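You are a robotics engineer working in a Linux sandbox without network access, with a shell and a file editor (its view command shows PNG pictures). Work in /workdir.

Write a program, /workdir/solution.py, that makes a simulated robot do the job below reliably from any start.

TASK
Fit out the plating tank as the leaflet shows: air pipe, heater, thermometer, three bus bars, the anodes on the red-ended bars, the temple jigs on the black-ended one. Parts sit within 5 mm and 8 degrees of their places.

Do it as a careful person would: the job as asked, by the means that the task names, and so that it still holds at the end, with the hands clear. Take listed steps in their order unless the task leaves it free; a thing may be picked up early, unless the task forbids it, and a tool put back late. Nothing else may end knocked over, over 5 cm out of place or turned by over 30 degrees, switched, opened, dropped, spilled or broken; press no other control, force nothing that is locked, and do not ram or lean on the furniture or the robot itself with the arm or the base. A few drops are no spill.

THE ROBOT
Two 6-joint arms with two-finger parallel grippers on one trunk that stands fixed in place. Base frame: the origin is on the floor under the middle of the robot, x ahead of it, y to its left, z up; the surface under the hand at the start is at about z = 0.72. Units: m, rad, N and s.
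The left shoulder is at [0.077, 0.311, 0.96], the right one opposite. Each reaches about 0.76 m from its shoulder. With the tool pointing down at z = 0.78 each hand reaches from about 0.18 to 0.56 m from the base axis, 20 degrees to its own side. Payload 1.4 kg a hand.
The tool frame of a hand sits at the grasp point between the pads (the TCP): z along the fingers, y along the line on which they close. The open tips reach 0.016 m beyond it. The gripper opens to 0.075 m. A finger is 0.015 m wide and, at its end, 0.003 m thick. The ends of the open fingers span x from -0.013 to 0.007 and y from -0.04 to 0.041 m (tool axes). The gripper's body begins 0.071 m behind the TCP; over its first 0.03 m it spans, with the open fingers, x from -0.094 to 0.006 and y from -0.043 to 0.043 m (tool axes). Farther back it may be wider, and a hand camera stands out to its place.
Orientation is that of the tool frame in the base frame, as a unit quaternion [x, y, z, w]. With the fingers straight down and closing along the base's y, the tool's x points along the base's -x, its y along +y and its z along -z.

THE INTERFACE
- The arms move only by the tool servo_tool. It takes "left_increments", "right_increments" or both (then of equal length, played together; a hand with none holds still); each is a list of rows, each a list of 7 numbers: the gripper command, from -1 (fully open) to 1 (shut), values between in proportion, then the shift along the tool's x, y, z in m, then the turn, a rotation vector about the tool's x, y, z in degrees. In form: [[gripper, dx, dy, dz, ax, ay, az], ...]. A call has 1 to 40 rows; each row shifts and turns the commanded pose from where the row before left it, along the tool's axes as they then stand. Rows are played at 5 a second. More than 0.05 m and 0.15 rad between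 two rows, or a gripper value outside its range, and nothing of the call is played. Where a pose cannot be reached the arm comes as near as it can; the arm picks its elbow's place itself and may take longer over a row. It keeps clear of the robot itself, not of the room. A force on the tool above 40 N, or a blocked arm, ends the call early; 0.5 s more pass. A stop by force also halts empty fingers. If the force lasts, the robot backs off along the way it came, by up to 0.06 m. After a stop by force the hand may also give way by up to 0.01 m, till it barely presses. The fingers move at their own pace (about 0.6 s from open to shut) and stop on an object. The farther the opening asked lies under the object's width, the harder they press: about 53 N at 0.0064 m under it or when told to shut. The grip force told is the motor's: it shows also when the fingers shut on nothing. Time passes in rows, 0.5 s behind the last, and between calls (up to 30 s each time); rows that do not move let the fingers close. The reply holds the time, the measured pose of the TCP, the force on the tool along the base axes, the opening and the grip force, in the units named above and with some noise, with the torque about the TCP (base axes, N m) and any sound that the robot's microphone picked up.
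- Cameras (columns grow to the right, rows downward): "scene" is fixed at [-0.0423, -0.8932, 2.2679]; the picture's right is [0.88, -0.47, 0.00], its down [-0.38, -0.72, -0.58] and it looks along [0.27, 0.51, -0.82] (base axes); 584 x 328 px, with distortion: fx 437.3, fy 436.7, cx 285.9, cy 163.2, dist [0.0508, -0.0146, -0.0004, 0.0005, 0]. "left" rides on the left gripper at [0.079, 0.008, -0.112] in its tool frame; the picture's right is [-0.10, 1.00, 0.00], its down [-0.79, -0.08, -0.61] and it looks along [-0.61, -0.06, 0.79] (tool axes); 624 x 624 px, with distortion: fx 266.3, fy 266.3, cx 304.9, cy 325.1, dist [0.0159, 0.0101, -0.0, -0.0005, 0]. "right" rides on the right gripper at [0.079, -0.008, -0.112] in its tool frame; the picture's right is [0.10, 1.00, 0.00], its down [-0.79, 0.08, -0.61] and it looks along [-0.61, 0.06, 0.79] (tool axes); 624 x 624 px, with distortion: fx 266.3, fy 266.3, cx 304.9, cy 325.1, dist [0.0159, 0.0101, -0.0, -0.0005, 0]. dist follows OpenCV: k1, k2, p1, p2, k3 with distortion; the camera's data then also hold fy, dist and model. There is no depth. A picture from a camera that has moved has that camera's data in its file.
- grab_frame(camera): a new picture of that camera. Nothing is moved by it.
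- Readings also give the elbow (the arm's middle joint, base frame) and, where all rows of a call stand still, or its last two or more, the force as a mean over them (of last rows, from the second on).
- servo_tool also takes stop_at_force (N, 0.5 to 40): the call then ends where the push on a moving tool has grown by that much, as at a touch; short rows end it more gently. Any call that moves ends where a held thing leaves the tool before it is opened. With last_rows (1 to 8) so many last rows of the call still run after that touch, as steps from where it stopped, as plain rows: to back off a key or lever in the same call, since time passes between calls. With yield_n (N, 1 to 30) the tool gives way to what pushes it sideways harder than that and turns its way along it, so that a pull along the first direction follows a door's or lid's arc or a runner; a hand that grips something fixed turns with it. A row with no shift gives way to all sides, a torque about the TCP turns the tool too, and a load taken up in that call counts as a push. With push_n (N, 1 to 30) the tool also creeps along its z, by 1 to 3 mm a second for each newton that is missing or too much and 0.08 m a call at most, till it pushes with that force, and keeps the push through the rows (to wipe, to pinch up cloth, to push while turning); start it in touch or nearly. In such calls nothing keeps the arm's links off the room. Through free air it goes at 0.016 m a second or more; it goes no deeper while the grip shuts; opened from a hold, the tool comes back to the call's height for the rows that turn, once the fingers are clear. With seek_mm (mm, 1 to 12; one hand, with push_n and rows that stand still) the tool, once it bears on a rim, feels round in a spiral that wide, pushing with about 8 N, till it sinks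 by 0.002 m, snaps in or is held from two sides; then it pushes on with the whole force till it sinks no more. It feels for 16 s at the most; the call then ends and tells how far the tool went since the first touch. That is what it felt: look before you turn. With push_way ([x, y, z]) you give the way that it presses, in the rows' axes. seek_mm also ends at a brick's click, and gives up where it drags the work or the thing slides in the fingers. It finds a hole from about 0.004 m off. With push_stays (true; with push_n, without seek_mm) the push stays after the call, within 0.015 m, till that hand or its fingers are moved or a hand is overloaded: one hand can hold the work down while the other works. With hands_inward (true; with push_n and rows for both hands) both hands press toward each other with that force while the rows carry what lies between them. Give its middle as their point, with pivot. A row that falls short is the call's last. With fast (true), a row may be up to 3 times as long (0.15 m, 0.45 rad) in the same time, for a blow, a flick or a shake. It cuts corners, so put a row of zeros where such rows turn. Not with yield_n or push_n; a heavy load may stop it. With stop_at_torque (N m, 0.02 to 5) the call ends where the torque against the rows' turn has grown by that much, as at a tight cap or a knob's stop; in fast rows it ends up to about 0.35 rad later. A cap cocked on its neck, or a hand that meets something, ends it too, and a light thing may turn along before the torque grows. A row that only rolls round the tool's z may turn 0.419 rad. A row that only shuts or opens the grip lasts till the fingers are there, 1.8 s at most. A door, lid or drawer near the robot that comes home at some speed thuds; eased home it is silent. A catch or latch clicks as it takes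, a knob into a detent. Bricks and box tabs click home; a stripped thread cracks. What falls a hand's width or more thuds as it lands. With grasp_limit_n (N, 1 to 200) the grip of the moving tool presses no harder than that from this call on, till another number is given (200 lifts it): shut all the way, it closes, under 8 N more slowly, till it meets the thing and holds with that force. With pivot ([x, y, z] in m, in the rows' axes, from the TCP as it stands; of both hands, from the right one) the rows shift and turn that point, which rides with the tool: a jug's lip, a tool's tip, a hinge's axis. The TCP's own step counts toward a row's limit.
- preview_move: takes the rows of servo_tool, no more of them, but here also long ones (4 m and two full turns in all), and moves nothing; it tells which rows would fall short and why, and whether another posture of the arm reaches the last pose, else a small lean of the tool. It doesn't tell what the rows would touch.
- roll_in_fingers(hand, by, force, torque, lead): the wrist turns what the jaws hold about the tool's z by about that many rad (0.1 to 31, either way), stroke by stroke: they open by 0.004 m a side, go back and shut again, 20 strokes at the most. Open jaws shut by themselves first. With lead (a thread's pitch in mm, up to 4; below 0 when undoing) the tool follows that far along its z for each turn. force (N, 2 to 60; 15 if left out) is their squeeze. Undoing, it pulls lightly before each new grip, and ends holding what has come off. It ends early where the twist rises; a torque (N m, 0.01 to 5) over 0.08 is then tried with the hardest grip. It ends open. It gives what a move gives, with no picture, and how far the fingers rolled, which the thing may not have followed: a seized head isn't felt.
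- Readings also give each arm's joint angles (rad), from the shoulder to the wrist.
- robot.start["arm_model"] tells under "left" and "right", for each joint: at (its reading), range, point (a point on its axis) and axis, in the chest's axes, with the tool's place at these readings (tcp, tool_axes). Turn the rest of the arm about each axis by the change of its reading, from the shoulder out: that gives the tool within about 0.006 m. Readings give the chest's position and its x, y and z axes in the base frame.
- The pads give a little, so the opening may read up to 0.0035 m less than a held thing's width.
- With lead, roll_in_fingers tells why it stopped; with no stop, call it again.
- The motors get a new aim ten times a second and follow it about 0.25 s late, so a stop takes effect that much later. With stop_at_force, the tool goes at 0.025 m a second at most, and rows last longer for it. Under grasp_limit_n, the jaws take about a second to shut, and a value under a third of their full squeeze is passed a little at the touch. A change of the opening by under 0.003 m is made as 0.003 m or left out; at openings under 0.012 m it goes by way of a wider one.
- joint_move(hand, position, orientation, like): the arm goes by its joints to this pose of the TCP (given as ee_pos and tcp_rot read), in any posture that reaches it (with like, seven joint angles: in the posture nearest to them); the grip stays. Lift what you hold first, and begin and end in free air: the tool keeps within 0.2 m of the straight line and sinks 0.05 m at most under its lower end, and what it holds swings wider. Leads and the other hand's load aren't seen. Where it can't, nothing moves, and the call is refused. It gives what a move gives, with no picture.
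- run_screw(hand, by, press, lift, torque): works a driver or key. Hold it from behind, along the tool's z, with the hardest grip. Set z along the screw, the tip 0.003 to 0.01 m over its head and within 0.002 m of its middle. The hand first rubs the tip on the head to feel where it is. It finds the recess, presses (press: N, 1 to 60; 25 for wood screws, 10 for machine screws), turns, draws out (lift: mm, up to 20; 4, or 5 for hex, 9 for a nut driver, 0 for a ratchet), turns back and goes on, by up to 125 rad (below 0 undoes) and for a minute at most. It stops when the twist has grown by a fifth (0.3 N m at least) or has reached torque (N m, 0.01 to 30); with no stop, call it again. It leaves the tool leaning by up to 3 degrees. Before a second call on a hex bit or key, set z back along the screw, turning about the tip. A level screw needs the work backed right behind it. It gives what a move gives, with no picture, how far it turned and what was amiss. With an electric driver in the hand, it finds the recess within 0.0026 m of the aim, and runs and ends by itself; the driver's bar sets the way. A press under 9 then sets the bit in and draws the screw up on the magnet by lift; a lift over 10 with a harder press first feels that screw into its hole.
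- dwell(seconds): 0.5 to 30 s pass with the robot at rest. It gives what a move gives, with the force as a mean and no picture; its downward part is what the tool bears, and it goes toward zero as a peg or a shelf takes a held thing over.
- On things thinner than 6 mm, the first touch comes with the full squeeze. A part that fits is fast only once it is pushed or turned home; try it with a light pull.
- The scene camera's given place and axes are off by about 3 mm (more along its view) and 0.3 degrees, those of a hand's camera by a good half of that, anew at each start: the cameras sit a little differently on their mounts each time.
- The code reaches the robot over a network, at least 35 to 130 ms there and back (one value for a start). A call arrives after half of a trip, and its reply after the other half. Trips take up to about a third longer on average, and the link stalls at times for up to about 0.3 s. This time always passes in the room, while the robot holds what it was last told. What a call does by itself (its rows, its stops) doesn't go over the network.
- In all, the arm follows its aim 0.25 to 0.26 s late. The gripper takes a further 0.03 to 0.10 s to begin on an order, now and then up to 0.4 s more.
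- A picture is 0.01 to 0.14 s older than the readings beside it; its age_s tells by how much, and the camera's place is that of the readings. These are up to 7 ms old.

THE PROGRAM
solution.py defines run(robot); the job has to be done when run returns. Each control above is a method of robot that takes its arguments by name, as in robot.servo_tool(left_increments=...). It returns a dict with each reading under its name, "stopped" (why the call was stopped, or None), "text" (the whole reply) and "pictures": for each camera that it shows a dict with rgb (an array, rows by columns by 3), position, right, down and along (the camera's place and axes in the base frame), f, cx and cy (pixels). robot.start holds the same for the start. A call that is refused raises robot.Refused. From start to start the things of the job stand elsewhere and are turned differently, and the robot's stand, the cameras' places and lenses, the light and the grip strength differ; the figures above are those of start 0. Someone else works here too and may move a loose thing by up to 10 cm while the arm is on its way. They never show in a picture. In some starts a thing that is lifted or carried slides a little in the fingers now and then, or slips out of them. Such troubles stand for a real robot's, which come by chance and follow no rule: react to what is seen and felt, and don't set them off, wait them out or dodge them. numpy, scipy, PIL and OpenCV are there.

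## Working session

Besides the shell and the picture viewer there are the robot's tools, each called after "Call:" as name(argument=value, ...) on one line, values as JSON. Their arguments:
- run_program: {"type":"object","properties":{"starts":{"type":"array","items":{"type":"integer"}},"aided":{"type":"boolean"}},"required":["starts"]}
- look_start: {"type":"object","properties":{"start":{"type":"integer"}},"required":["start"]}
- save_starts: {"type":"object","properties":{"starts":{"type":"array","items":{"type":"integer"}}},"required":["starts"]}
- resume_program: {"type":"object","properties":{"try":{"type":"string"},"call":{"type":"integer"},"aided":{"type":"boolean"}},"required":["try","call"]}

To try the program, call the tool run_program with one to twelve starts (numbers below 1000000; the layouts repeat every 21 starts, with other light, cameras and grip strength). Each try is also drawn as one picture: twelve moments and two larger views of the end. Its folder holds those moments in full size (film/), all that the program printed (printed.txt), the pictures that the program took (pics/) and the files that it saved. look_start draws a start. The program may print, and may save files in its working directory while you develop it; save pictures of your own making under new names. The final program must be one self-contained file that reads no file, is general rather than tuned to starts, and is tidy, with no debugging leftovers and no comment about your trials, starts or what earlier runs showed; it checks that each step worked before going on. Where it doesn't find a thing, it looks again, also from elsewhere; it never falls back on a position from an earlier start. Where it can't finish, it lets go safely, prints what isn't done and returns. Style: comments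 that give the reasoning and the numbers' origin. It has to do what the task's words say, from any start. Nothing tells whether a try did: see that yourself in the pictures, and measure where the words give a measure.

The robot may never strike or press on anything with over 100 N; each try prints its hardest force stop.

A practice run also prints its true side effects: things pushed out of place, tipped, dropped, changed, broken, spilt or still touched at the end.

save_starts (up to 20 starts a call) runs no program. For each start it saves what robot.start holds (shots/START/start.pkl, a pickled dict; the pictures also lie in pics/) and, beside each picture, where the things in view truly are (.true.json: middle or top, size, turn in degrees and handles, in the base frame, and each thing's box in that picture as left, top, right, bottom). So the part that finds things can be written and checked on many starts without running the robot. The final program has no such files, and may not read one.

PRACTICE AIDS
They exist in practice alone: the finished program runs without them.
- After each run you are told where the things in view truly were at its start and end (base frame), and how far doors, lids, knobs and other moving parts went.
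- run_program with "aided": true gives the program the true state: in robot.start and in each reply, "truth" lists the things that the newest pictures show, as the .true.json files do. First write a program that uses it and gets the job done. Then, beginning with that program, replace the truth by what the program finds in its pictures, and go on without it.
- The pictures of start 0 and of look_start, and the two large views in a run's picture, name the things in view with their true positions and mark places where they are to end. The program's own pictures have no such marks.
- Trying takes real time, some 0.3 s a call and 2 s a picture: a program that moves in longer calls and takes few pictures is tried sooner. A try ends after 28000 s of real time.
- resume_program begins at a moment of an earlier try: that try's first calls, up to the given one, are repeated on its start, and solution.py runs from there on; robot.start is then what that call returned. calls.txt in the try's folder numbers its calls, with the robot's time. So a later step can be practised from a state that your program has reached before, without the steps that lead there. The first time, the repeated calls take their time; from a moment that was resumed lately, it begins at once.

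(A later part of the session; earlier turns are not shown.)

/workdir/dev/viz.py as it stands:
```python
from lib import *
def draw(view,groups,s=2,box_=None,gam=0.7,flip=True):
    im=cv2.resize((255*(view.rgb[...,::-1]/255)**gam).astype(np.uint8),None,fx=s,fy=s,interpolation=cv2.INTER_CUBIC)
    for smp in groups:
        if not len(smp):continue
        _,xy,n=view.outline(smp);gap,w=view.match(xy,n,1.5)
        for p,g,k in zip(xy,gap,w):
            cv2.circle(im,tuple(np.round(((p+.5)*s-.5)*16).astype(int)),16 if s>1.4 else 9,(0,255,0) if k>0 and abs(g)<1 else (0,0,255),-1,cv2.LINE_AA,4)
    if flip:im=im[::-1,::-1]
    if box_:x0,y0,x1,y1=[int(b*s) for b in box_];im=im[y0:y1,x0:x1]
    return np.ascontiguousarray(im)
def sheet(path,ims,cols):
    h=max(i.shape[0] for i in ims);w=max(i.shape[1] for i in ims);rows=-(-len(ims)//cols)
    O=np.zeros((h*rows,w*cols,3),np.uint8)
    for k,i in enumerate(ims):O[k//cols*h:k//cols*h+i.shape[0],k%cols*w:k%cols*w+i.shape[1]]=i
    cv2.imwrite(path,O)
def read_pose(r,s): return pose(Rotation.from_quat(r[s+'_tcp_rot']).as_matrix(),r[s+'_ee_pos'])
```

```bash
cd /workdir; python3 -c "
import pickle,sys
sys.path.insert(0,'dev')
from models import *
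d=pickle.load(open('m/ba.pkl','rb'))
print(type(d), [type(x) for x in d] if not isinstance(d,dict) else d.keys())
p=d[0] if not isinstance(d,dict) else d['P']
print({k:round(float(v),2) for k,v in p.items()})
"; cat dev/t9.py; cat dev/explore3.py; python3 -c "
import json
print(json.dumps(json.load(open('/workdir/shots/0/pics/000_scene.true.json')))[:5000])"; ls shots/0/pics
```

```text
<class 'tuple'> [<class 'dict'>, <class 'dict'>, <class 'dict'>]
{'L': 133.0, 'W': 83.0, 'H': 118.0, 'wall': 8.16, 'floor': 7.62, 'nd': 8.07, 'nw': 3.59, 'cw': 2.0, 'ch': 2.13, 'sx': 98.95, 'sy0': 14.92, 'sy1': 36.65, 'sz': 102.27, 'sx2': 98.99, 'hr': 6.66, 'tr': 3.41, 'hx': 110.94, 'hy': 25.78, 'pitch': 47.98, 'stw': 6.91, 'sth': 10.1, 'stv': 30.26, 'stu': 86.19, 'stt': 5.17, 'sb': 11.4, 'sW': 59.61, 'pu': 7.21, 'pv': 7.75, 'sH': 119.62, 'rt': 117.39, 'rh': 15.05, 'rv': 34.99, 'rw': 3.03, 'aL': 81.9, 'jL': 73.92, 'api': 74.55, 'jpi': 66.28, 'hw': 8.89, 'hg': 3.93, 'ht': 2.87, 'tt': 2.74, 'tabh': 27.77, 'lip': 13.75, 'top': 3.08, 'ap0': 22.12, 'ap1': 93.69, 'apw': 24.84, 'apt': 4.69, 'as1': 45.87, 'j1': 93.56, 'jz0': 38.36, 'jdz': 16.02, 'jr': 0.95, 'jy': 8.04, 'jw': 52.0, 'hL': 54.73, 'hW': 29.82, 'hH': 103.65, 'hb': 11.57, 'bw': 15.81, 'bh': 21.56, 'hp': 7.4, 'hpw': 15.0, 'hu': 25.0, 'cr': 11.85, 'chh': 29.6, 'kr': 6.89, 'kh': 35.97, 'rr': 5.82, 'rl': 80.0, 'nr': 7.82, 'nh': 13.95, 'dr': 13.25, 'dh': 27.81, 'sr': 2.68, 'sl': 84.0, 'bh2': 7.68, 'bt': 2.88, 'bc': 135.95, 'be': 159.19, 'bcw': 5.56, 'bch': 9.23, 'rL': 104.0, 'rW': 43.64, 'rH': 17.89, 'rb': 4.57, 'rx': 95.86, 'rs': 5.38, 'rsz': 12.35, 'pr': 4.87, 'pa': 80.02, 'pb': 24.02, 'pru': 107.93, 'pc0': 118.79, 'pc1': 142.01, 'pcr': 7.89, 'pnr': 3.48, 'pn': 154.32, 'pz': 5.22}
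import pickle,sys;sys.path.insert(0,'dev')
from viz import *;import kin
np.set_printoptions(precision=2,suppress=True,linewidth=160)
st,log=pickle.load(open('runs/005_start16/log.pkl','rb'))
_,X,cams=pickle.load(open('m/ba.pkl','rb'))
fix=twist(np.r_[0,0,0,0,0,np.radians(-0.4)],np.array([.541,-.099,0]))
for sd in('right','left'):
  for mode in ['tool','tool+off','tool+off+flex','tool+off+flex+base','tool+off+flex+base+gain']:
    Fs=[];Y=[]
    for tag,side,G,r,f in log:
        if tag not in cams or side!=sd:continue
        K=kin.Kin(st,side);p=f['pictures'][side]
        C=pose(Rotation.from_matrix(np.array([p['right'],p['down'],p['along']]).T).as_matrix(),p['position'])
        M=read_pose(r,side);q=np.array(r[side+'_joint angles'])[kin.J]
        Tt=fix@cams[tag]@inv(C)@M
        F,Pt,A=K.fk(q,True);Jm=np.vstack([np.cross(A,F[:3,3]-Pt).T,A.T])
        y=np.r_[(Tt-M)[:3,3],rotvec(Tt[:3,:3]@M[:3,:3].T)]
        cols=[np.kron(np.eye(2),M[:3,:3])*np.r_[[.005]*3,[.05]*3]]
        if 'off' in mode:cols.append(Jm*.01)
        if 'flex' in mode:
            ms=[(Pt[2],1.0,2),(Pt[3],.6,3),(Pt[4],.6,4),(apply(F,[-.044,0,-.09]),.7,6)]
            tau=np.array([sum(m*A[j]@np.cross(c-Pt[j],[0,0,-9.8]) for c,m,k in ms if j<k) for j in range(6)])
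            cols.append(Jm*tau*np.array([.002,.002,.002,.01,.01,.01]))
        if 'base' in mode:
            B=np.eye(6);B[:3,3:]=np.cross(np.eye(3),F[:3,3]-Pt[0]).T;cols.append(B*np.r_[[.003]*3,[.005]*3])
        if 'gain' in mode:cols.append(Jm*(q-K.q0)*.005)
        w=np.r_[[1/.001]*3,[1/.003]*3];Fs.append(np.hstack(cols)*w[:,None]);Y.append(y*w)
    Fa=np.vstack(Fs);Ya=np.concatenate(Y);x=np.linalg.solve(Fa.T@Fa+np.eye(Fa.shape[1]),Fa.T@Ya)
    loo=[]
    for i in range(len(Y)):
        Fb=np.vstack(Fs[:i]+Fs[i+1:]);Yb=np.concatenate(Y[:i]+Y[i+1:]);loo.append(Y[i]-Fs[i]@np.linalg.solve(Fb.T@Fb+np.eye(Fb.shape[1]),Fb.T@Yb))
    print(sd,mode,'loo rms',np.sqrt(np.mean(np.square(loo),0))*np.r_[1,1,1,[.172]*3]);
    if mode.endswith('flex'):print('   ',x)
import pickle,time
def pose(r,s): return T(Rot.from_quat(r[s+'_tcp_rot']).as_matrix(),r[s+'_ee_pos'])
def run(robot):
    np.set_printoptions(precision=2,suppress=True,linewidth=160)
    log=[]
    K={s:Kin(robot.start,s) for s in ['left','right']}
    def go(side,G):
        r=robot.joint_move(hand=side,position=G[:3,3].tolist(),orientation=Rot.from_matrix(G[:3,:3]).as_quat().tolist())
        return robot.dwell(seconds=1.0)
    def pic(side,tag,r):
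        log.append((tag,side,None,r,robot.grab_frame(camera=side)))
    def sv(side,rows,**k): return robot.servo_tool(**{side+'_increments':rows},**k)
    R='right';L='left'
    go(R,tool((0.55,-0.42,1.15),70));go(L,tool((0.55,0.42,1.15),70))
    for s in (R,L):
        for g in (-1,-0.4,0.2,0.6,1):
            sv(s,[[g,0,0,0,0,0,0]]*5);r=robot.dwell(seconds=0.5);pic(s,f'g{s[0]}{g}',r);print(s,g,r[s+'_grip_width'],r[s+'_grasp_force'])
    sv(L,[[-1,0,0,0,0,0,0]]*3);sv(R,[[0.6,0,0,0,0,0,0]]*3)
    go(L,tool((0.45,0.12,1.06),60,-80,-80))
    for i,G in enumerate([tool((0.52,-0.10,1.0),40),tool((0.46,-0.12,0.97),20,90,90),tool((0.45,-0.12,0.97),0,0,-50)]):
        try: r=go(R,G);pic(L,f'see{i}',r)
        except robot.Refused as x: print(x)
    go(L,tool((0.3,0.4,1.0),0));sv(R,[[-1,0,0,0,0,0,0]]*3)
    G=tool((0.56,-0.10,0.92),42)
    r=go(R,G);pic(R,'s0',r);C=G.copy()
    def rep(tag,r):
        M=pose(r,R);E=np.linalg.inv(G)@M
        print(tag,'t',r['clock'],'cmd',(np.linalg.inv(G)@C)[:3,3]*1e3,'meas',E[:3,3]*1e3,np.degrees(Rot.from_matrix(E[:3,:3]).as_rotvec()),'F',r[R+'_wrist_force'],r[R+'_joint angles'],r['stopped'])
    rep('start',r)
    n=0
    for d in [(0,0,0)]*3+[(0,1,0)]*5+[(0,-1,0)]*5+[(1,0,0)]*5+[(-1,0,0)]*5+[(0,0,1)]*5+[(0,0,-1)]*5+[(0,10,0),(0,-10,0),(10,0,0),(-10,0,0),(0,0,10),(0,0,-10)]:
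        d=np.array(d)*1e-3;C=C@T(p=d)
        r=sv(R,[[-1,*d,0,0,0]]);rep('step',r)
        n+=1
        if n%5==3 or n>33:
            r=robot.dwell(seconds=0.6);rep('  dw',r);pic(R,f's{n}',r)
    pickle.dump((robot.start,log),open('log.pkl','wb'))
{"time_s": 0.0, "things": [{"name": "plating tank", "centre": [0.54, -0.045, 0.779], "size": [0.266, 0.166, 0.118], "yaw": -92.0, "tilt": 0, "foot_top_z": [0.72, 0.838], "box": [289, 134, 350, 213]}, {"name": "air pipe", "centre": [0.418, -0.337, 0.797], "size": [0.201, 0.061, 0.155], "yaw": -85.0, "tilt": 0, "foot_top_z": [0.719, 0.874], "box": [305, 213, 346, 274]}, {"name": "rod heater", "centre": [0.391, 0.276, 0.799], "size": [0.024, 0.024, 0.122], "yaw": -73.0, "tilt": 0, "foot_top_z": [0.738, 0.86], "box": [245, 119, 251, 139]}, {"name": "stem thermometer", "centre": [0.406, 0.228, 0.795], "size": [0.027, 0.027, 0.114], "yaw": -73.0, "tilt": 0, "foot_top_z": [0.738, 0.852], "box": [253, 125, 259, 145]}, {"name": "red-ended bus bar", "centre": [0.362, -0.046, 0.74], "size": [0.32, 0.012, 0.02], "yaw": -88.0, "tilt": 0, "foot_top_z": [0.73, 0.75], "box": [262, 174, 297, 226]}, {"name": "black-ended bus bar", "centre": [0.332, -0.047, 0.74], "size": [0.32, 0.012, 0.02], "yaw": -88.0, "tilt": 0, "foot_top_z": [0.73, 0.75], "box": [257, 177, 291, 230]}, {"name": "red-ended bus bar", "centre": [0.392, -0.045, 0.74], "size": [0.32, 0.012, 0.02], "yaw": -88.0, "tilt": 0, "foot_top_z": [0.73, 0.75], "box": [273, 179, 304, 223]}, {"name": "nickel anode", "centre": [0.501, 0.244, 0.805], "size": [0.05, 0.019, 0.122], "yaw": -89.0, "tilt": 4, "foot_top_z": [0.744, 0.867], "box": [271, 114, 276, 129]}, {"name": "nickel anode", "centre": [0.502, 0.17, 0.805], "size": [0.05, 0.019, 0.122], "yaw": -89.0, "tilt": 4, "foot_top_z": [0.744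, 0.867]}, {"name": "nickel anode", "centre": [0.571, 0.245, 0.805], "size": [0.05, 0.019, 0.122], "yaw": -89.0, "tilt": 4, "foot_top_z": [0.744, 0.867], "box": [286, 108, 292, 128]}, {"name": "nickel anode", "centre": [0.572, 0.171, 0.805], "size": [0.05, 0.019, 0.122], "yaw": -89.0, "tilt": 4, "foot_top_z": [0.744, 0.867], "box": [294, 119, 299, 126]}, {"name": "temple jig", "centre": [0.54, -0.376, 0.805], "size": [0.104, 0.016, 0.122], "yaw": -62.0, "tilt": 1, "foot_top_z": [0.744, 0.866], "box": [347, 225, 373, 247]}, {"name": "temple jig", "centre": [0.602, -0.343, 0.805], "size": [0.104, 0.016, 0.122], "yaw": -62.0, "tilt": 1, "foot_top_z": [0.744, 0.866], "box": [355, 210, 382, 233]}, {"name": "bar rest", "centre": [0.362, -0.046, 0.729], "size": [0.208, 0.088, 0.018], "yaw": -88.0, "tilt": 0, "foot_top_z": [0.72, 0.738], "box": [256, 177, 299, 222]}, {"name": "heater holder", "centre": [0.399, 0.252, 0.772], "size": [0.11, 0.06, 0.104], "yaw": -73.0, "tilt": 0, "foot_top_z": [0.72, 0.824], "box": [240, 121, 264, 150]}, {"name": "jig stand", "centre": [0.571, -0.359, 0.78], "size": [0.148, 0.12, 0.12], "yaw": -62.0, "tilt": 0, "foot_top_z": [0.72, 0.84], "box": [337, 205, 390, 259]}]}
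000_left.json
000_left.png
000_left.true.json
000_right.json
000_right.png
000_right.true.json
000_scene.json
000_scene.png
000_scene.true.json
```

View /workdir/start0/pics/000_scene.png

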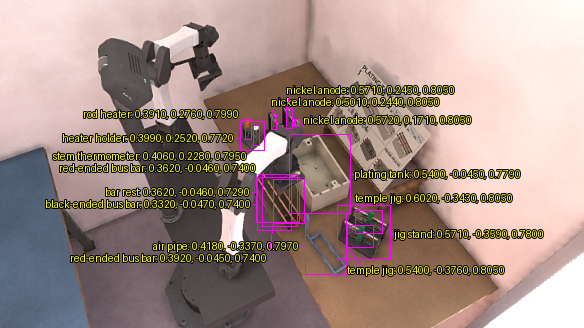

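View /workdir/m/lf2.png

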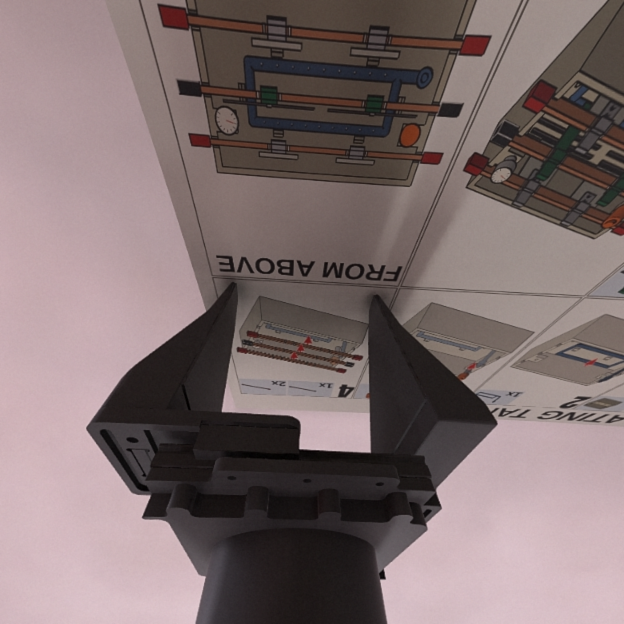

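View /workdir/m/tk1.png

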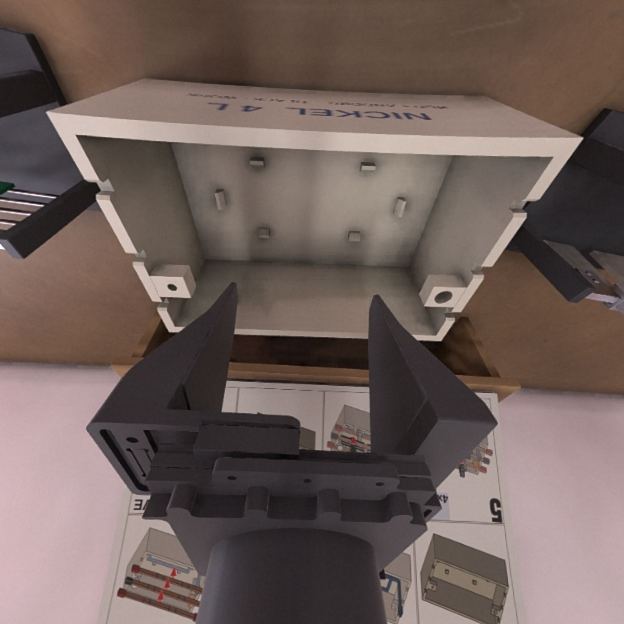

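```bash
cd /workdir; python3 -c "
import cv2,numpy as np
ims=[cv2.imread('m/%s.png'%n)[::-1,::-1][200:] for n in ['an1','jg3','ht1','pp1','br0','an3']]
ims=[(255*(i/255.)**0.7).astype(np.uint8) for i in ims]
cv2.imwrite('v/a.png',np.vstack([np.hstack(ims[:3]),np.hstack(ims[3:])]))
ims=[cv2.imread('m/%s.png'%n)[::-1,::-1][200:] for n in ['lf0','lf1','lf3','lf4','lf5','lf6']]
ims=[(255*(i/255.)**0.7).astype(np.uint8) for i in ims]
cv2.imwrite('v/b.png',np.vstack([np.hstack(ims[:3]),np.hstack(ims[3:])]))
"
python3 -c "
import pickle
s=pickle.load(open('/workdir/shots/0/start.pkl','rb'))
print(s.keys()); print(s['arm_model']); print(s['text'][:1500])"
```

```text
dict_keys(['stopped', 'text', 'clock', 'left_ee_pos', 'left_tcp_rot', 'left_wrist_force', 'left_torque', 'left_grip_width', 'left_grasp_force', 'left_joint angles', 'left_elbow', 'right_ee_pos', 'right_tcp_rot', 'right_wrist_force', 'right_torque', 'right_grip_width', 'right_grasp_force', 'right_joint angles', 'right_elbow', 'chest position', 'chest axes', 'pictures', 'arm_model'])
{'left': {'at': [-0.58154, 0.0836, 0.0, 1.76592, 1.29119, 1.57865, -0.57212], 'range': [[-2.58309, 3.01942], [-1.53589, 2.05949], [0.0, 0.0], [0.03491, 3.05433], [-1.53589, 1.53589], [0.03491, 3.10669], [-2.05949, 2.05949]], 'point': [[0.06, 0.3, -0.0409], [0.0767, 0.311, 0.0], [0.0767, 0.311, 0.0], [0.0951, 0.3231, 0.2631], [0.3058, 0.4615, 0.2534], [0.3388, 0.4833, 0.1794], [0.3057, 0.4619, 0.1441]], 'axis': [[0.0, 0.0, -1.0], [-0.5494, 0.8356, 0.0], [0.0, 0.0, 0.0], [-0.5494, 0.8356, 0.0], [-0.5494, 0.8356, 0.0], [0.8356, 0.5494, 0.001], [0.0035, -0.007, 1.0]], 'slides': [False, False, False, False, False, False, False], 'tcp': [0.2612, 0.4624, 0.0132], 'tool_axes': [[-1.0, -0.0095, 0.0034], [-0.0094, 0.9999, 0.0071], [-0.0035, 0.007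, -1.0]]}, 'right': {'at': [0.5147, 0.22672, 0.0, 1.59139, 1.31685, 1.56486, 0.50492], 'range': [[-2.58309, 3.01942], [-1.53589, 2.05949], [0.0, 0.0], [0.03491, 3.05433], [-1.53589, 1.53589], [0.03491, 3.10669], [-2.05949, 2.05949]], 'point': [[0.06, -0.3, -0.0409], [0.0774, -0.2901, 0.0], [0.0774, -0.2901, 0.0], [0.129, -0.2609, 0.2572], [0.3486, -0.1368, 0.2554], [0.3834, -0.1171, 0.1817], [0.3491, -0.1362, 0.1461]], 'axis': [[0.0, 0.0, 1.0], [-0.4923, 0.8704, 0.0], [0.0, 0.0, 0.0], [-0.4923, 0.8704, 0.0], [-0.4923, 0.8704, 0.0], [-0.8704, -0.4923, -0.0066], [0.0028, 0.0085, -1.0]], 'slides': [False, False, False, False, False, False, False], 'tcp': [0.3055, -0.1356, 0.015], 'tool_axes': [[-0.9999, -0.0098, -0.0029], [-0.0098, 0.9999, 0.0085], [0.0028, 0.0085, -1.0]]}}
clock: 0.0
left_ee_pos: [0.2612, 0.4624, 0.9732]
left_tcp_rot: [-0.004, 1.0, 0.004, -0.002]
left_wrist_force: [1.6, -0.3, 0.5]
left_torque: [-0.02, 0.04, 0.0]
left_grip_width: 0.075
left_grasp_force: 0.1
left_joint angles: [-0.581, 0.084, 0.0, 1.766, 1.292, 1.578, -0.572]
left_elbow: [0.095, 0.3229, 1.223]
right_ee_pos: [0.3053, -0.1357, 0.975]
right_tcp_rot: [-0.004, 1.0, 0.004, 0.002]
right_wrist_force: [-0.9, -0.7, 1.4]
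right_torque: [0.05, 0.02, 0.0]
right_grip_width: 0.075
right_grasp_force: 0.0
right_joint angles: [0.515, 0.227, 0.0, 1.592, 1.318, 1.566, 0.504]
right_elbow: [0.1289, -0.261, 1.2172]
chest position: [0.0001, 0.0, 0.9598]
chest axes: [[1.0, -0.0004, 0.0], [0.0004, 1.0, 0.0], [0.0, 0.0, 1.0]]
```

View /workdir/v/a.png

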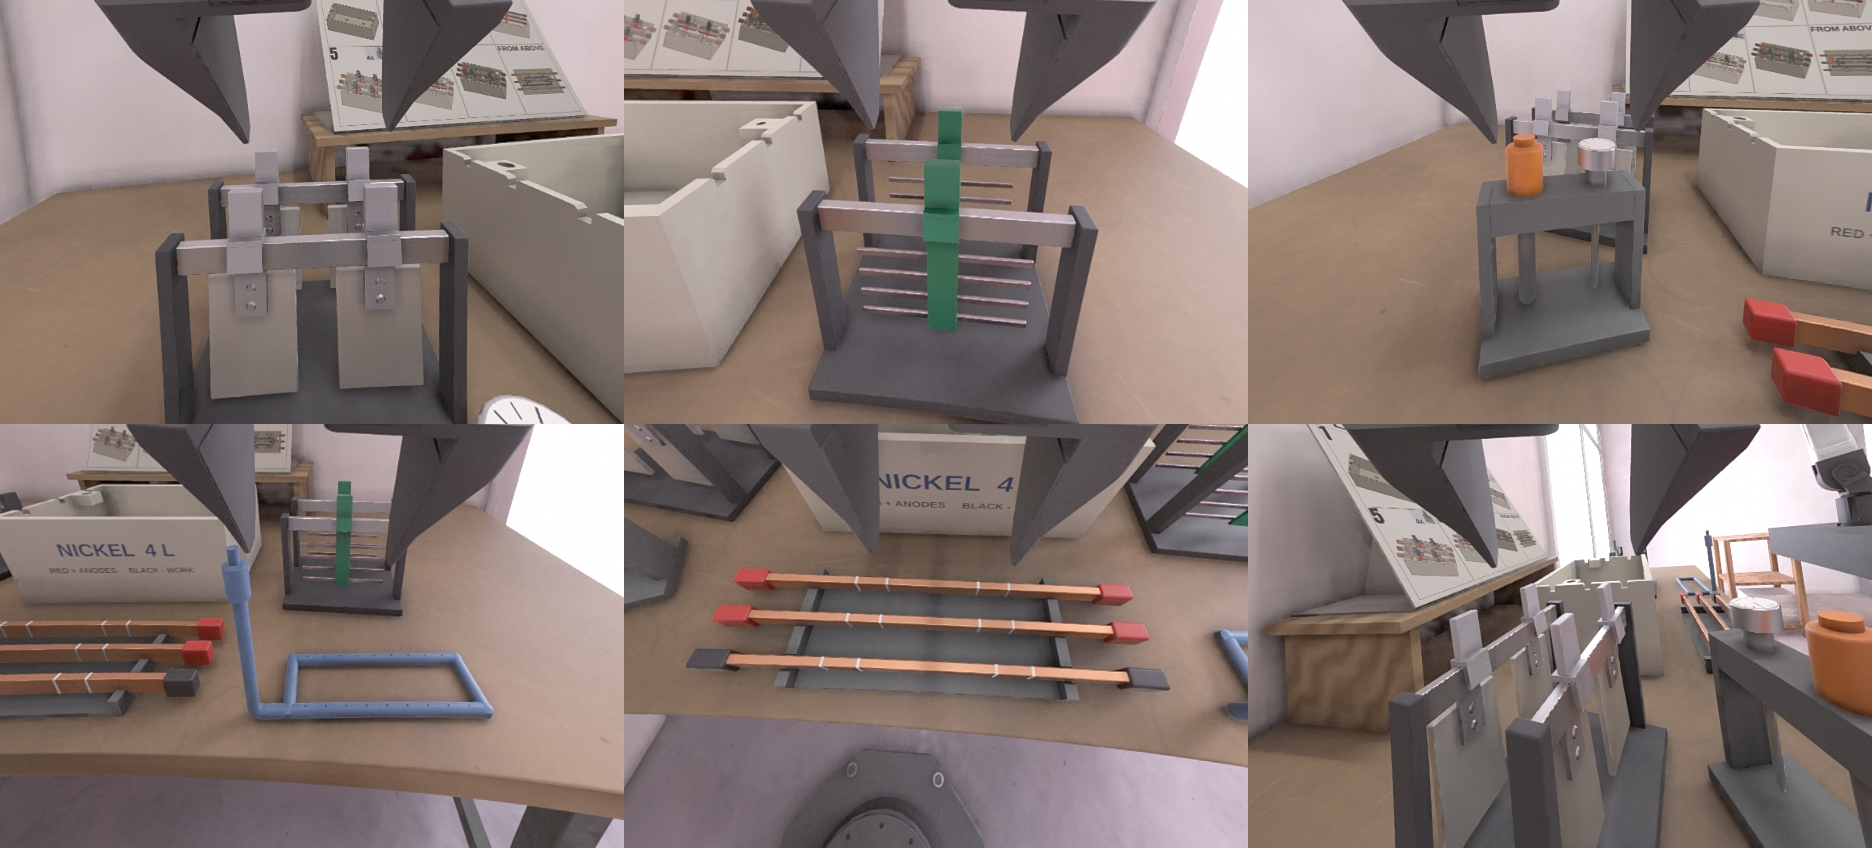

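View /workdir/v/b.png

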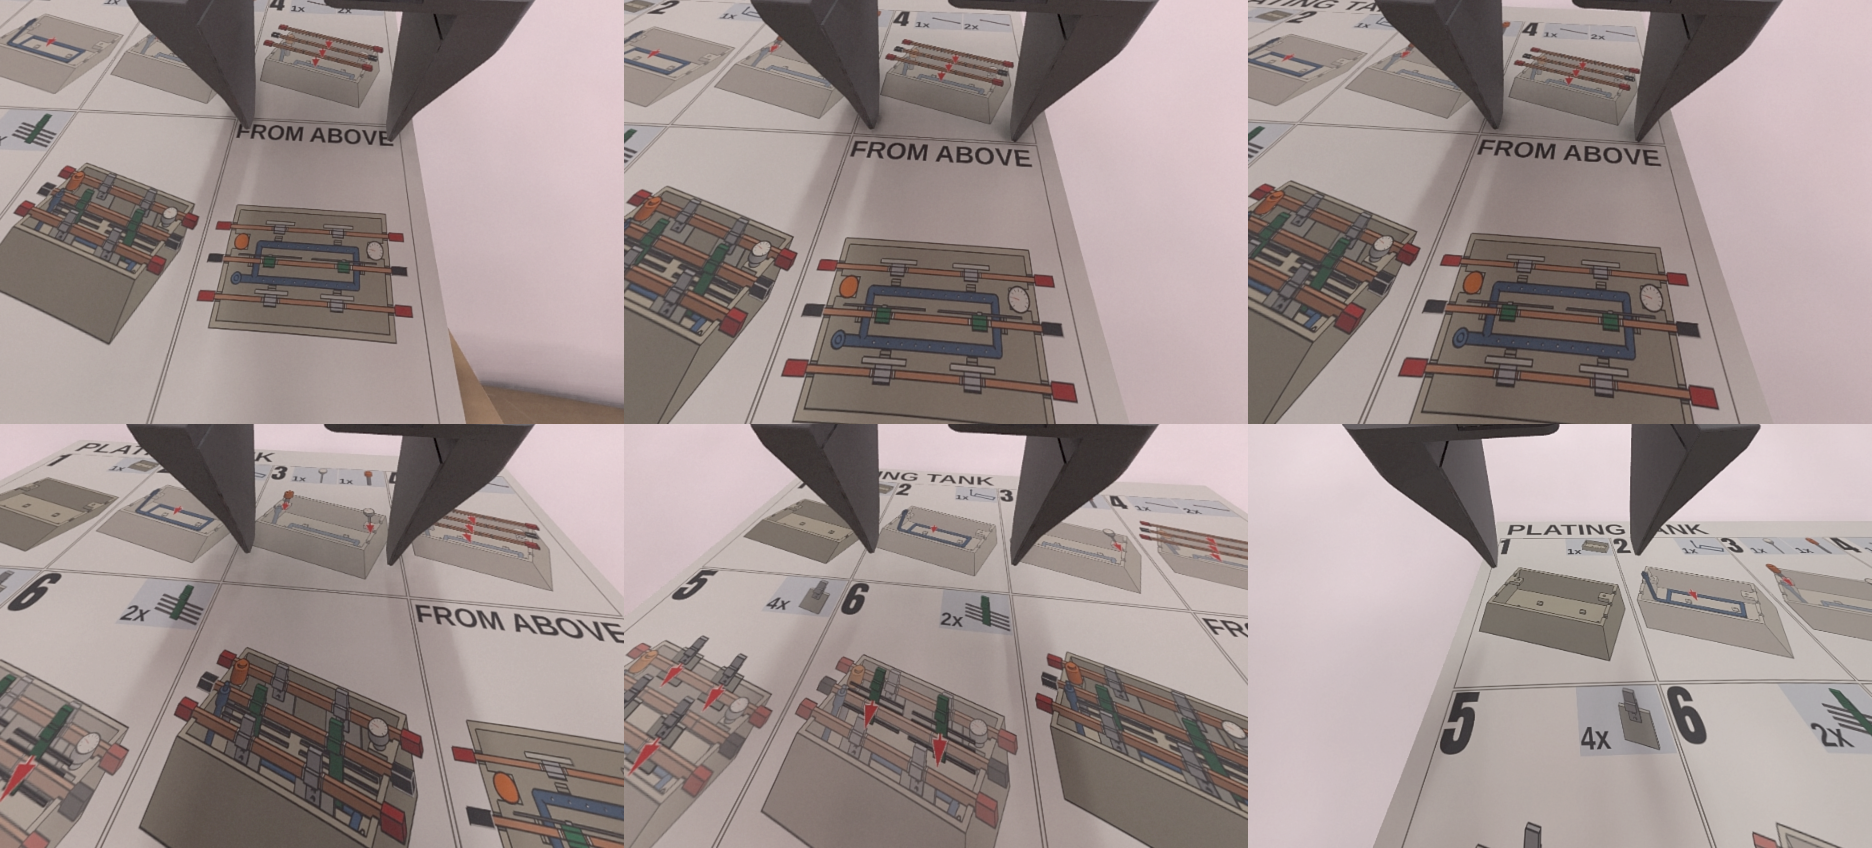

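```bash
cd /workdir; python3 -c "
import cv2,numpy as np
ims=[cv2.imread('m/%s.png'%n)[::-1,::-1] for n in ['see0','see1','see2']]
ims=[(255*(i/255.)**0.6).astype(np.uint8) for i in ims]
cv2.imwrite('v/a.png',np.hstack(ims))
"
python3 -c "
import pickle,numpy as np
for i in range(21):
    s=pickle.load(open('/workdir/shots/%d/start.pkl'%i,'rb'))
    print(i,s['chest position'],s['chest axes'][0],s['left_ee_pos'],s['right_ee_pos'], np.round(s['pictures']['scene']['position'],2))
p=s['pictures']['left'];print({k:v for k,v in p.items() if k!='rgb'})
"; cat runs/006_start16/printed.txt | head -70; ls runs/006_start16 runs/006_start16/film
```

```text
0 [0.0001, 0.0, 0.9598] [1.0, -0.0004, 0.0] [0.2612, 0.4624, 0.9732] [0.3053, -0.1357, 0.975] [-0.04 -0.89  2.27]
1 [0.0002, -0.0001, 0.9601] [1.0, -0.0004, 0.0] [0.2705, 0.4463, 0.9732] [0.2908, -0.1692, 1.0297] [ 0.23 -0.87  1.4 ]
2 [-0.0, -0.0001, 0.9601] [1.0, -0.0004, 0.0] [0.2704, 0.4449, 0.9988] [0.294, -0.1589, 1.0114] [0.26 0.52 1.69]
3 [-0.0001, 0.0, 0.9601] [1.0, -0.0004, 0.0] [0.2628, 0.4542, 1.0098] [0.3077, -0.1295, 1.0091] [0.11 0.46 1.69]
4 [0.0001, 0.0, 0.9599] [1.0, -0.0004, 0.0] [0.2662, 0.4534, 0.9736] [0.311, -0.1441, 1.0247] [0.21 0.51 1.68]
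5 [0.0001, -0.0001, 0.9601] [1.0, -0.0004, 0.0] [0.274, 0.442, 0.9734] [0.3023, -0.141, 0.9752] [0.1  0.44 1.68]
6 [-0.0002, 0.0003, 0.96] [1.0, -0.0004, 0.0] [0.2645, 0.4581, 0.9729] [0.3445, -0.1959, 0.9746] [-0.01 -1.38  1.81]
7 [-0.0002, -0.0002, 0.9601] [1.0, -0.0004, 0.0] [0.2692, 0.4497, 1.0199] [0.3101, -0.1269, 1.0052] [ 0.09 -0.35  2.15]
8 [-0.0, -0.0001, 0.9599] [1.0, -0.0004, 0.0] [0.2686, 0.4519, 0.9737] [0.2957, -0.1565, 0.9747] [ 0.25 -0.74  1.45]
9 [-0.0, -0.0001, 0.9602] [1.0, -0.0004, 0.0] [0.2605, 0.465, 1.0184] [0.3028, -0.141, 0.9746] [0.06 0.48 1.67]
10 [0.0001, -0.0002, 0.96] [1.0, -0.0004, 0.0] [0.2719, 0.4411, 0.9724] [0.3059, -0.1335, 0.9749] [0.2  0.01 1.86]
11 [-0.0001, 0.0, 0.9599] [1.0, -0.0004, 0.0] [0.2672, 0.452, 1.0264] [0.3098, -0.1305, 0.9751] [-0.39 -0.9   2.1 ]
12 [-0.0001, -0.0001, 0.96] [1.0, -0.0004, 0.0] [0.2699, 0.4512, 1.0012] [0.3095, -0.1322, 0.9754] [ 0.17 -0.66  1.59]
13 [-0.0001, 0.0, 0.96] [1.0, 0.0, 0.0] [0.313, 0.119, 0.9749] [0.2612, -0.0854, 0.9948] [ 0.21 -0.82  1.41]
14 [0.0001, 0.0, 0.9601] [1.0, -0.0004, 0.0] [0.2738, 0.4443, 0.9735] [0.3064, -0.1325, 1.0073] [ 0.24 -0.71  1.52]
15 [-0.0, 0.0, 0.9601] [1.0, -0.0004, 0.0] [0.2684, 0.449, 0.9732] [0.3401, -0.2012, 0.9749] [0.05 0.42 1.67]
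16 [-0.0001, -0.0, 0.9597] [1.0, -0.0004, 0.0] [0.2727, 0.442, 1.0049] [0.3025, -0.1433, 0.9748] [0.26 0.51 1.7 ]
17 [-0.0001, -0.0001, 0.9601] [1.0, -0.0004, 0.0] [0.2695, 0.452, 0.9733] [0.2861, -0.1725, 1.0293] [0.05 0.42 1.68]
18 [-0.0, -0.0, 0.96] [1.0, -0.0004, 0.0] [0.2672, 0.4513, 0.9728] [0.3049, -0.1376, 0.9748] [-0.09 -1.27  1.89]
19 [-0.0, -0.0, 0.9601] [1.0, -0.0004, 0.0] [0.2631, 0.4512, 0.9715] [0.3049, -0.1358, 0.975] [ 0.03 -1.23  1.94]
20 [-0.0, 0.0, 0.9599] [1.0, -0.0004, 0.0] [0.266, 0.4517, 1.0228] [0.3011, -0.1445, 0.9748] [ 0.25 -0.71  1.52]
{'position': array([0.1871, 0.4573, 1.135 ]), 'right': array([0.0875, 0.9962, 0.0075]), 'down': array([ 0.7874, -0.0738,  0.6119]), 'along': array([ 0.6102, -0.0477, -0.7908]), 'f': 266.3, 'cx': 304.9, 'cy': 325.1, 'fy': 266.3, 'dist': array([ 0.0159,  0.0101, -0.    , -0.0005,  0.    ]), 'model': 'radial', 'age_s': 0.047}
right -1 0.0749 0.1
right -0.4 0.0528 0.1
right 0.2 0.03 0.1
right 0.6 0.0148 0.1
right 1 0.0 38.5
left -1 0.0749 0.0
left -0.4 0.0528 0.1
left 0.2 0.03 0.1
left 0.6 0.0148 0.2
left 1 0.0 38.2
start t 58.1 cmd [0. 0. 0.] meas [4.48 0.9  0.94] [-0.39  0.89  0.27] F [-0.1, 0.0, -1.7] [0.443, 0.614, 0.0, 1.384, 0.473, 1.852, 0.347] None
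step t 59.0 cmd [0. 0. 0.] meas [4.42 0.9  0.87] [-0.24  0.78  0.34] F [0.1, 1.0, -1.7] [0.443, 0.614, 0.0, 1.384, 0.473, 1.852, 0.347] None
step t 59.8 cmd [0. 0. 0.] meas [4.34 1.   0.94] [-0.24  0.78  0.34] F [-0.1, 0.4, -1.8] [0.443, 0.614, 0.0, 1.384, 0.473, 1.852, 0.347] None
step t 60.6 cmd [0. 0. 0.] meas [4.27 1.   0.86] [-0.24  0.78  0.34] F [-0.2, 0.6, -1.7] [0.443, 0.614, 0.0, 1.384, 0.473, 1.852, 0.347] None
  dw t 61.8 cmd [0. 0. 0.] meas [4.21 1.   0.79] [-0.24  0.78  0.34] F [0.7, 0.9, -1.5] [0.443, 0.614, 0.0, 1.384, 0.473, 1.852, 0.347] None
step t 62.7 cmd [0. 1. 0.] meas [4.07 1.   0.78] [-0.24  0.78  0.34] F [0.3, 0.5, -0.3] [0.443, 0.614, 0.0, 1.384, 0.471, 1.852, 0.347] None
step t 63.6 cmd [0. 2. 0.] meas [3.58 2.2  0.54] [-0.39  0.67  0.27] F [-3.8, -1.3, -2.3] [0.445, 0.616, 0.0, 1.381, 0.471, 1.854, 0.347] None
step t 64.4 cmd [0. 3. 0.] meas [3.67 2.5  0.19] [-0.28  0.53  0.23] F [-1.7, -1.7, -1.7] [0.447, 0.614, 0.0, 1.381, 0.473, 1.855, 0.349] None
step t 65.2 cmd [0. 4. 0.] meas [ 1.02  4.   -0.51] [-0.39  0.27  0.27] F [-5.7, -3.5, -1.7] [0.449, 0.616, 0.0, 1.374, 0.473, 1.855, 0.349] None
step t 66.0 cmd [0. 5. 0.] meas [ 0.18  6.   -0.7 ] [-0.53  0.06  0.21] F [-7.2, -5.2, -0.2] [0.452, 0.618, 0.0, 1.37, 0.473, 1.857, 0.349] None
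  dw t 67.2 cmd [0. 5. 0.] meas [ 0.1   6.1  -0.63] [-0.58  0.06  0.1 ] F [-7.4, -5.1, -0.5] [0.452, 0.618, 0.0, 1.368, 0.473, 1.859, 0.349] None
step t 68.1 cmd [0. 4. 0.] meas [ 0.04  5.   -0.71] [-0.53  0.06  0.21] F [2.1, 0.9, 0.9] [0.45, 0.618, 0.0, 1.368, 0.473, 1.859, 0.349] None
step t 69.0 cmd [0. 3. 0.] meas [ 0.8   4.2  -0.45] [-0.39  0.16  0.27] F [2.5, 1.6, 2.0] [0.449, 0.618, 0.0, 1.372, 0.471, 1.859, 0.349] None
step t 69.8 cmd [0. 2. 0.] meas [0.42 3.   0.16] [-0.35  0.16  0.38] F [1.5, 0.7, 1.9] [0.447, 0.618, 0.0, 1.372, 0.471, 1.859, 0.347] None
step t 70.6 cmd [0. 1. 0.] meas [1.04 2.1  0.41] [-0.24  0.31  0.34] F [5.8, 3.3, 1.6] [0.445, 0.616, 0.0, 1.375, 0.471, 1.859, 0.347] None
step t 71.4 cmd [0. 0. 0.] meas [3.34 0.9  1.17] [-0.02  0.63  0.26] F [6.6, 4.2, 0.0] [0.445, 0.616, 0.0, 1.381, 0.471, 1.859, 0.347] None
  dw t 72.6 cmd [0. 0. 0.] meas [2.85 0.2  1.07] [0.02 0.63 0.36] F [-2.1, -0.7, -1.3] [0.443, 0.616, 0.0, 1.381, 0.471, 1.857, 0.347] None
step t 73.5 cmd [1. 0. 0.] meas [ 3.78 -0.2   0.91] [-0.02  0.67  0.25] F [7.7, 5.5, -0.2] [0.443, 0.616, 0.0, 1.384, 0.471, 1.857, 0.347] None
step t 74.3 cmd [2. 0. 0.] meas [5.58 0.   1.57] [-0.02  0.78  0.26] F [8.1, 4.7, -0.6] [0.443, 0.613, 0.0, 1.391, 0.468, 1.859, 0.347] None
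step t 75.1 cmd [ 3.  0. -0.] meas [ 6.36 -0.4   1.68] [0.12 0.67 0.32] F [8.2, 4.2, -0.6] [0.443, 0.611, 0.0, 1.398, 0.463, 1.859, 0.347] None
step t 75.9 cmd [ 4.  0. -0.] meas [ 7.77 -0.2   1.75] [-0.02  0.78  0.26] F [9.4, 5.4, -1.1] [0.445, 0.609, 0.0, 1.405, 0.457, 1.859, 0.347] None
step t 76.8 cmd [ 5.  0. -0.] meas [7.88 0.3  0.98] [-0.07  0.67  0.15] F [7.6, 4.4, 0.0] [0.447, 0.606, 0.0, 1.41, 0.456, 1.859, 0.347] None
  dw t 78.0 cmd [ 5.  0. -0.] meas [7.86 0.   1.4 ] [-0.02  0.67  0.25] F [7.3, 3.9, 0.2] [0.445, 0.606, 0.0, 1.41, 0.454, 1.859, 0.347] None
step t 78.9 cmd [ 4.  0. -0.] meas [ 7.79 -0.5   1.33] [-0.02  0.67  0.25] F [2.9, 3.1, -1.7] [0.445, 0.606, 0.0, 1.41, 0.454, 1.859, 0.347] None
step t 79.7 cmd [ 3.  0. -0.] meas [6.31 0.5  1.18] [-0.13  0.42  0.3 ] F [-3.5, -1.3, -2.6] [0.445, 0.606, 0.0, 1.407, 0.454, 1.859, 0.347] None
step t 80.6 cmd [2. 0. 0.] meas [5.05 0.2  0.83] [-0.24  0.31  0.34] F [-0.5, 0.2, -2.2] [0.443, 0.606, 0.0, 1.403, 0.454, 1.859, 0.347] None
step t 81.4 cmd [1. 0. 0.] meas [1.69 0.8  0.09] [-0.26 -0.09  0.59] F [-5.7, -2.3, -2.1] [0.443, 0.607, 0.0, 1.396, 0.454, 1.859, 0.347] None
step t 82.2 cmd [0. 0. 0.] meas [ 0.29  0.8  -0.13] [-0.26 -0.2   0.59] F [-4.9, -2.7, -2.3] [0.443, 0.607, 0.0, 1.393, 0.454, 1.859, 0.347] None
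  dw t 83.5 cmd [0. 0. 0.] meas [-0.48  1.   -0.24] [-0.37 -0.31  0.63] F [-5.2, -2.4, -1.8] [0.443, 0.607, 0.0, 1.391, 0.454, 1.859, 0.347] None
step t 84.4 cmd [0. 0. 1.] meas [-2.24  1.6  -0.54] [-0.37 -0.45  0.63] F [-7.7, -3.8, -1.6] [0.443, 0.607, 0.0, 1.386, 0.454, 1.859, 0.347] None
step t 85.2 cmd [0. 0. 2.] meas [-2.13  0.7   0.03] [-0.37 -0.45  0.63] F [-7.1, -3.3, -0.5] [0.442, 0.609, 0.0, 1.386, 0.454, 1.859, 0.347] None
step t 86.0 cmd [0. 0. 3.] meas [-2.74  1.1   0.85] [-0.33 -0.56  0.74] F [-8.3, -4.1, -2.3] [0.442, 0.613, 0.0, 1.379, 0.454, 1.859, 0.346] None
step t 86.8 cmd [0. 0. 4.] meas [-2.56  1.4   1.64] [-0.37 -0.56  0.63] F [-9.0, -3.1, -0.8] [0.442, 0.616, 0.0, 1.379, 0.454, 1.859, 0.346] None
step t 87.6 cmd [0. 0. 5.] meas [-1.61  1.3   2.39] [-0.26 -0.45  0.59] F [-3.9, -1.4, 1.4] [0.442, 0.618, 0.0, 1.379, 0.454, 1.859, 0.346] None
  dw t 88.8 cmd [0. 0. 5.] meas [-1.55  1.3   2.47] [-0.26 -0.45  0.59] F [-3.1, -2.3, 0.9] [0.442, 0.618, 0.0, 1.379, 0.454, 1.859, 0.346] None
step t 89.8 cmd [0. 0. 4.] meas [-1.61  1.2   2.39] [-0.26 -0.45  0.59] F [-3.3, -1.3, 0.9] [0.442, 0.618, 0.0, 1.379, 0.454, 1.859, 0.346] None
step t 90.5 cmd [0. 0. 3.] meas [-1.67  1.1   2.18] [-0.26 -0.45  0.59] F [4.5, 2.3, 1.3] [0.442, 0.618, 0.0, 1.379, 0.454, 1.859, 0.346] None
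step t 91.4 cmd [0. 0. 2.] meas [-1.53  1.1   2.19] [-0.26 -0.45  0.59] F [3.0, 1.8, 1.7] [0.442, 0.618, 0.0, 1.379, 0.454, 1.859, 0.346] None
step t 92.2 cmd [0. 0. 1.] meas [-1.73  1.1   1.96] [-0.26 -0.45  0.59] F [2.8, 1.9, 0.3] [0.442, 0.616, 0.0, 1.379, 0.454, 1.859, 0.346] None
step t 93.0 cmd [0. 0. 0.] meas [-1.3   0.9   1.84] [-0.26 -0.31  0.59] F [8.3, 3.6, -0.1] [0.442, 0.616, 0.0, 1.381, 0.454, 1.859, 0.346] None
  dw t 94.2 cmd [0. 0. 0.] meas [-1.3   0.9   1.84] [-0.26 -0.31  0.59] F [7.7, 3.5, -1.2] [0.442, 0.614, 0.0, 1.381, 0.454, 1.859, 0.346] None
step t 95.2 cmd [ 0. 10.  0.] meas [-2.91 11.9  -1.29] [-0.87 -0.56 -0.03] F [-7.5, -5.7, -1.4] [0.461, 0.623, 0.0, 1.356, 0.468, 1.862, 0.347] None
  dw t 96.3 cmd [ 0. 10.  0.] meas [-2.34 11.4  -1.26] [-0.77 -0.45 -0.07] F [-6.9, -4.7, -1.8] [0.461, 0.625, 0.0, 1.354, 0.471, 1.864, 0.349] None
step t 97.3 cmd [0. 0. 0.] meas [3.28 0.2  2.3 ] [0.19 0.53 0.17] F [8.8, 5.3, -0.3] [0.443, 0.62, 0.0, 1.379, 0.471, 1.862, 0.347] None
  dw t 98.5 cmd [0. 0. 0.] meas [ 3.29 -0.3   2.01] [0.19 0.53 0.17] F [8.5, 5.3, 0.7] [0.443, 0.618, 0.0, 1.381, 0.471, 1.862, 0.346] None
step t 99.4 cmd [10.  0.  0.] meas [14.32 -1.3   0.96] [ 0.21  1.04 -0.08] F [8.0, 4.5, 0.1] [0.449, 0.597, 0.0, 1.436, 0.445, 1.864, 0.347] None
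  dw t 100.6 cmd [10.  0.  0.] meas [12.88 -0.5   1.45] [ 0.11  0.63 -0.04] F [7.4, 3.8, -0.2] [0.449, 0.597, 0.0, 1.44, 0.436, 1.864, 0.347] None
step t 101.6 cmd [0. 0. 0.] meas [-3.56  1.4  -0.97] [-0.33 -1.07  0.74] F [-8.2, -3.9, -1.1] [0.443, 0.604, 0.0, 1.391, 0.443, 1.862, 0.346] None
  dw t 102.8 cmd [0. 0. 0.] meas [-1.87  0.6  -0.74] [-0.12 -0.71  0.66] F [-8.0, -3.2, -1.0] [0.443, 0.604, 0.0, 1.391, 0.45, 1.862, 0.346] None
step t 103.7 cmd [ 0.  0. 10.] meas [ 0.51 -1.2   9.09] [ 0.25 -0.09  0.64] F [-8.6, -4.1, -0.6] [0.436, 0.635, 0.0, 1.372, 0.449, 1.862, 0.344] None
  dw t 104.9 cmd [ 0.  0. 10.] meas [ 0.3  -1.3   9.15] [ 0.21 -0.2   0.53] F [-7.2, -3.4, -0.7] [0.436, 0.637, 0.0, 1.372, 0.449, 1.862, 0.342] None
step t 105.8 cmd [0. 0. 0.] meas [-0.65  0.3   3.01] [ 0.06 -0.45  0.47] F [8.3, 4.3, 0.1] [0.442, 0.618, 0.0, 1.382, 0.45, 1.862, 0.342] None
  dw t 107.0 cmd [0. 0. 0.] meas [-0.3   0.1   2.96] [ 0.06 -0.31  0.47] F [7.6, 4.4, -0.6] [0.442, 0.618, 0.0, 1.384, 0.45, 1.862, 0.342] None
runs/006_start16:
calls.txt
film
film.png
log.pkl
pics
printed.txt
solution.py

runs/006_start16/film:
00_0s.png
01_11s.png
02_23s.png
03_30s.png
04_41s.png
05_54s.png
06_64s.png
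07_75s.png
08_86s.png
09_91s.png
10_102s.png
11_107s.png
```

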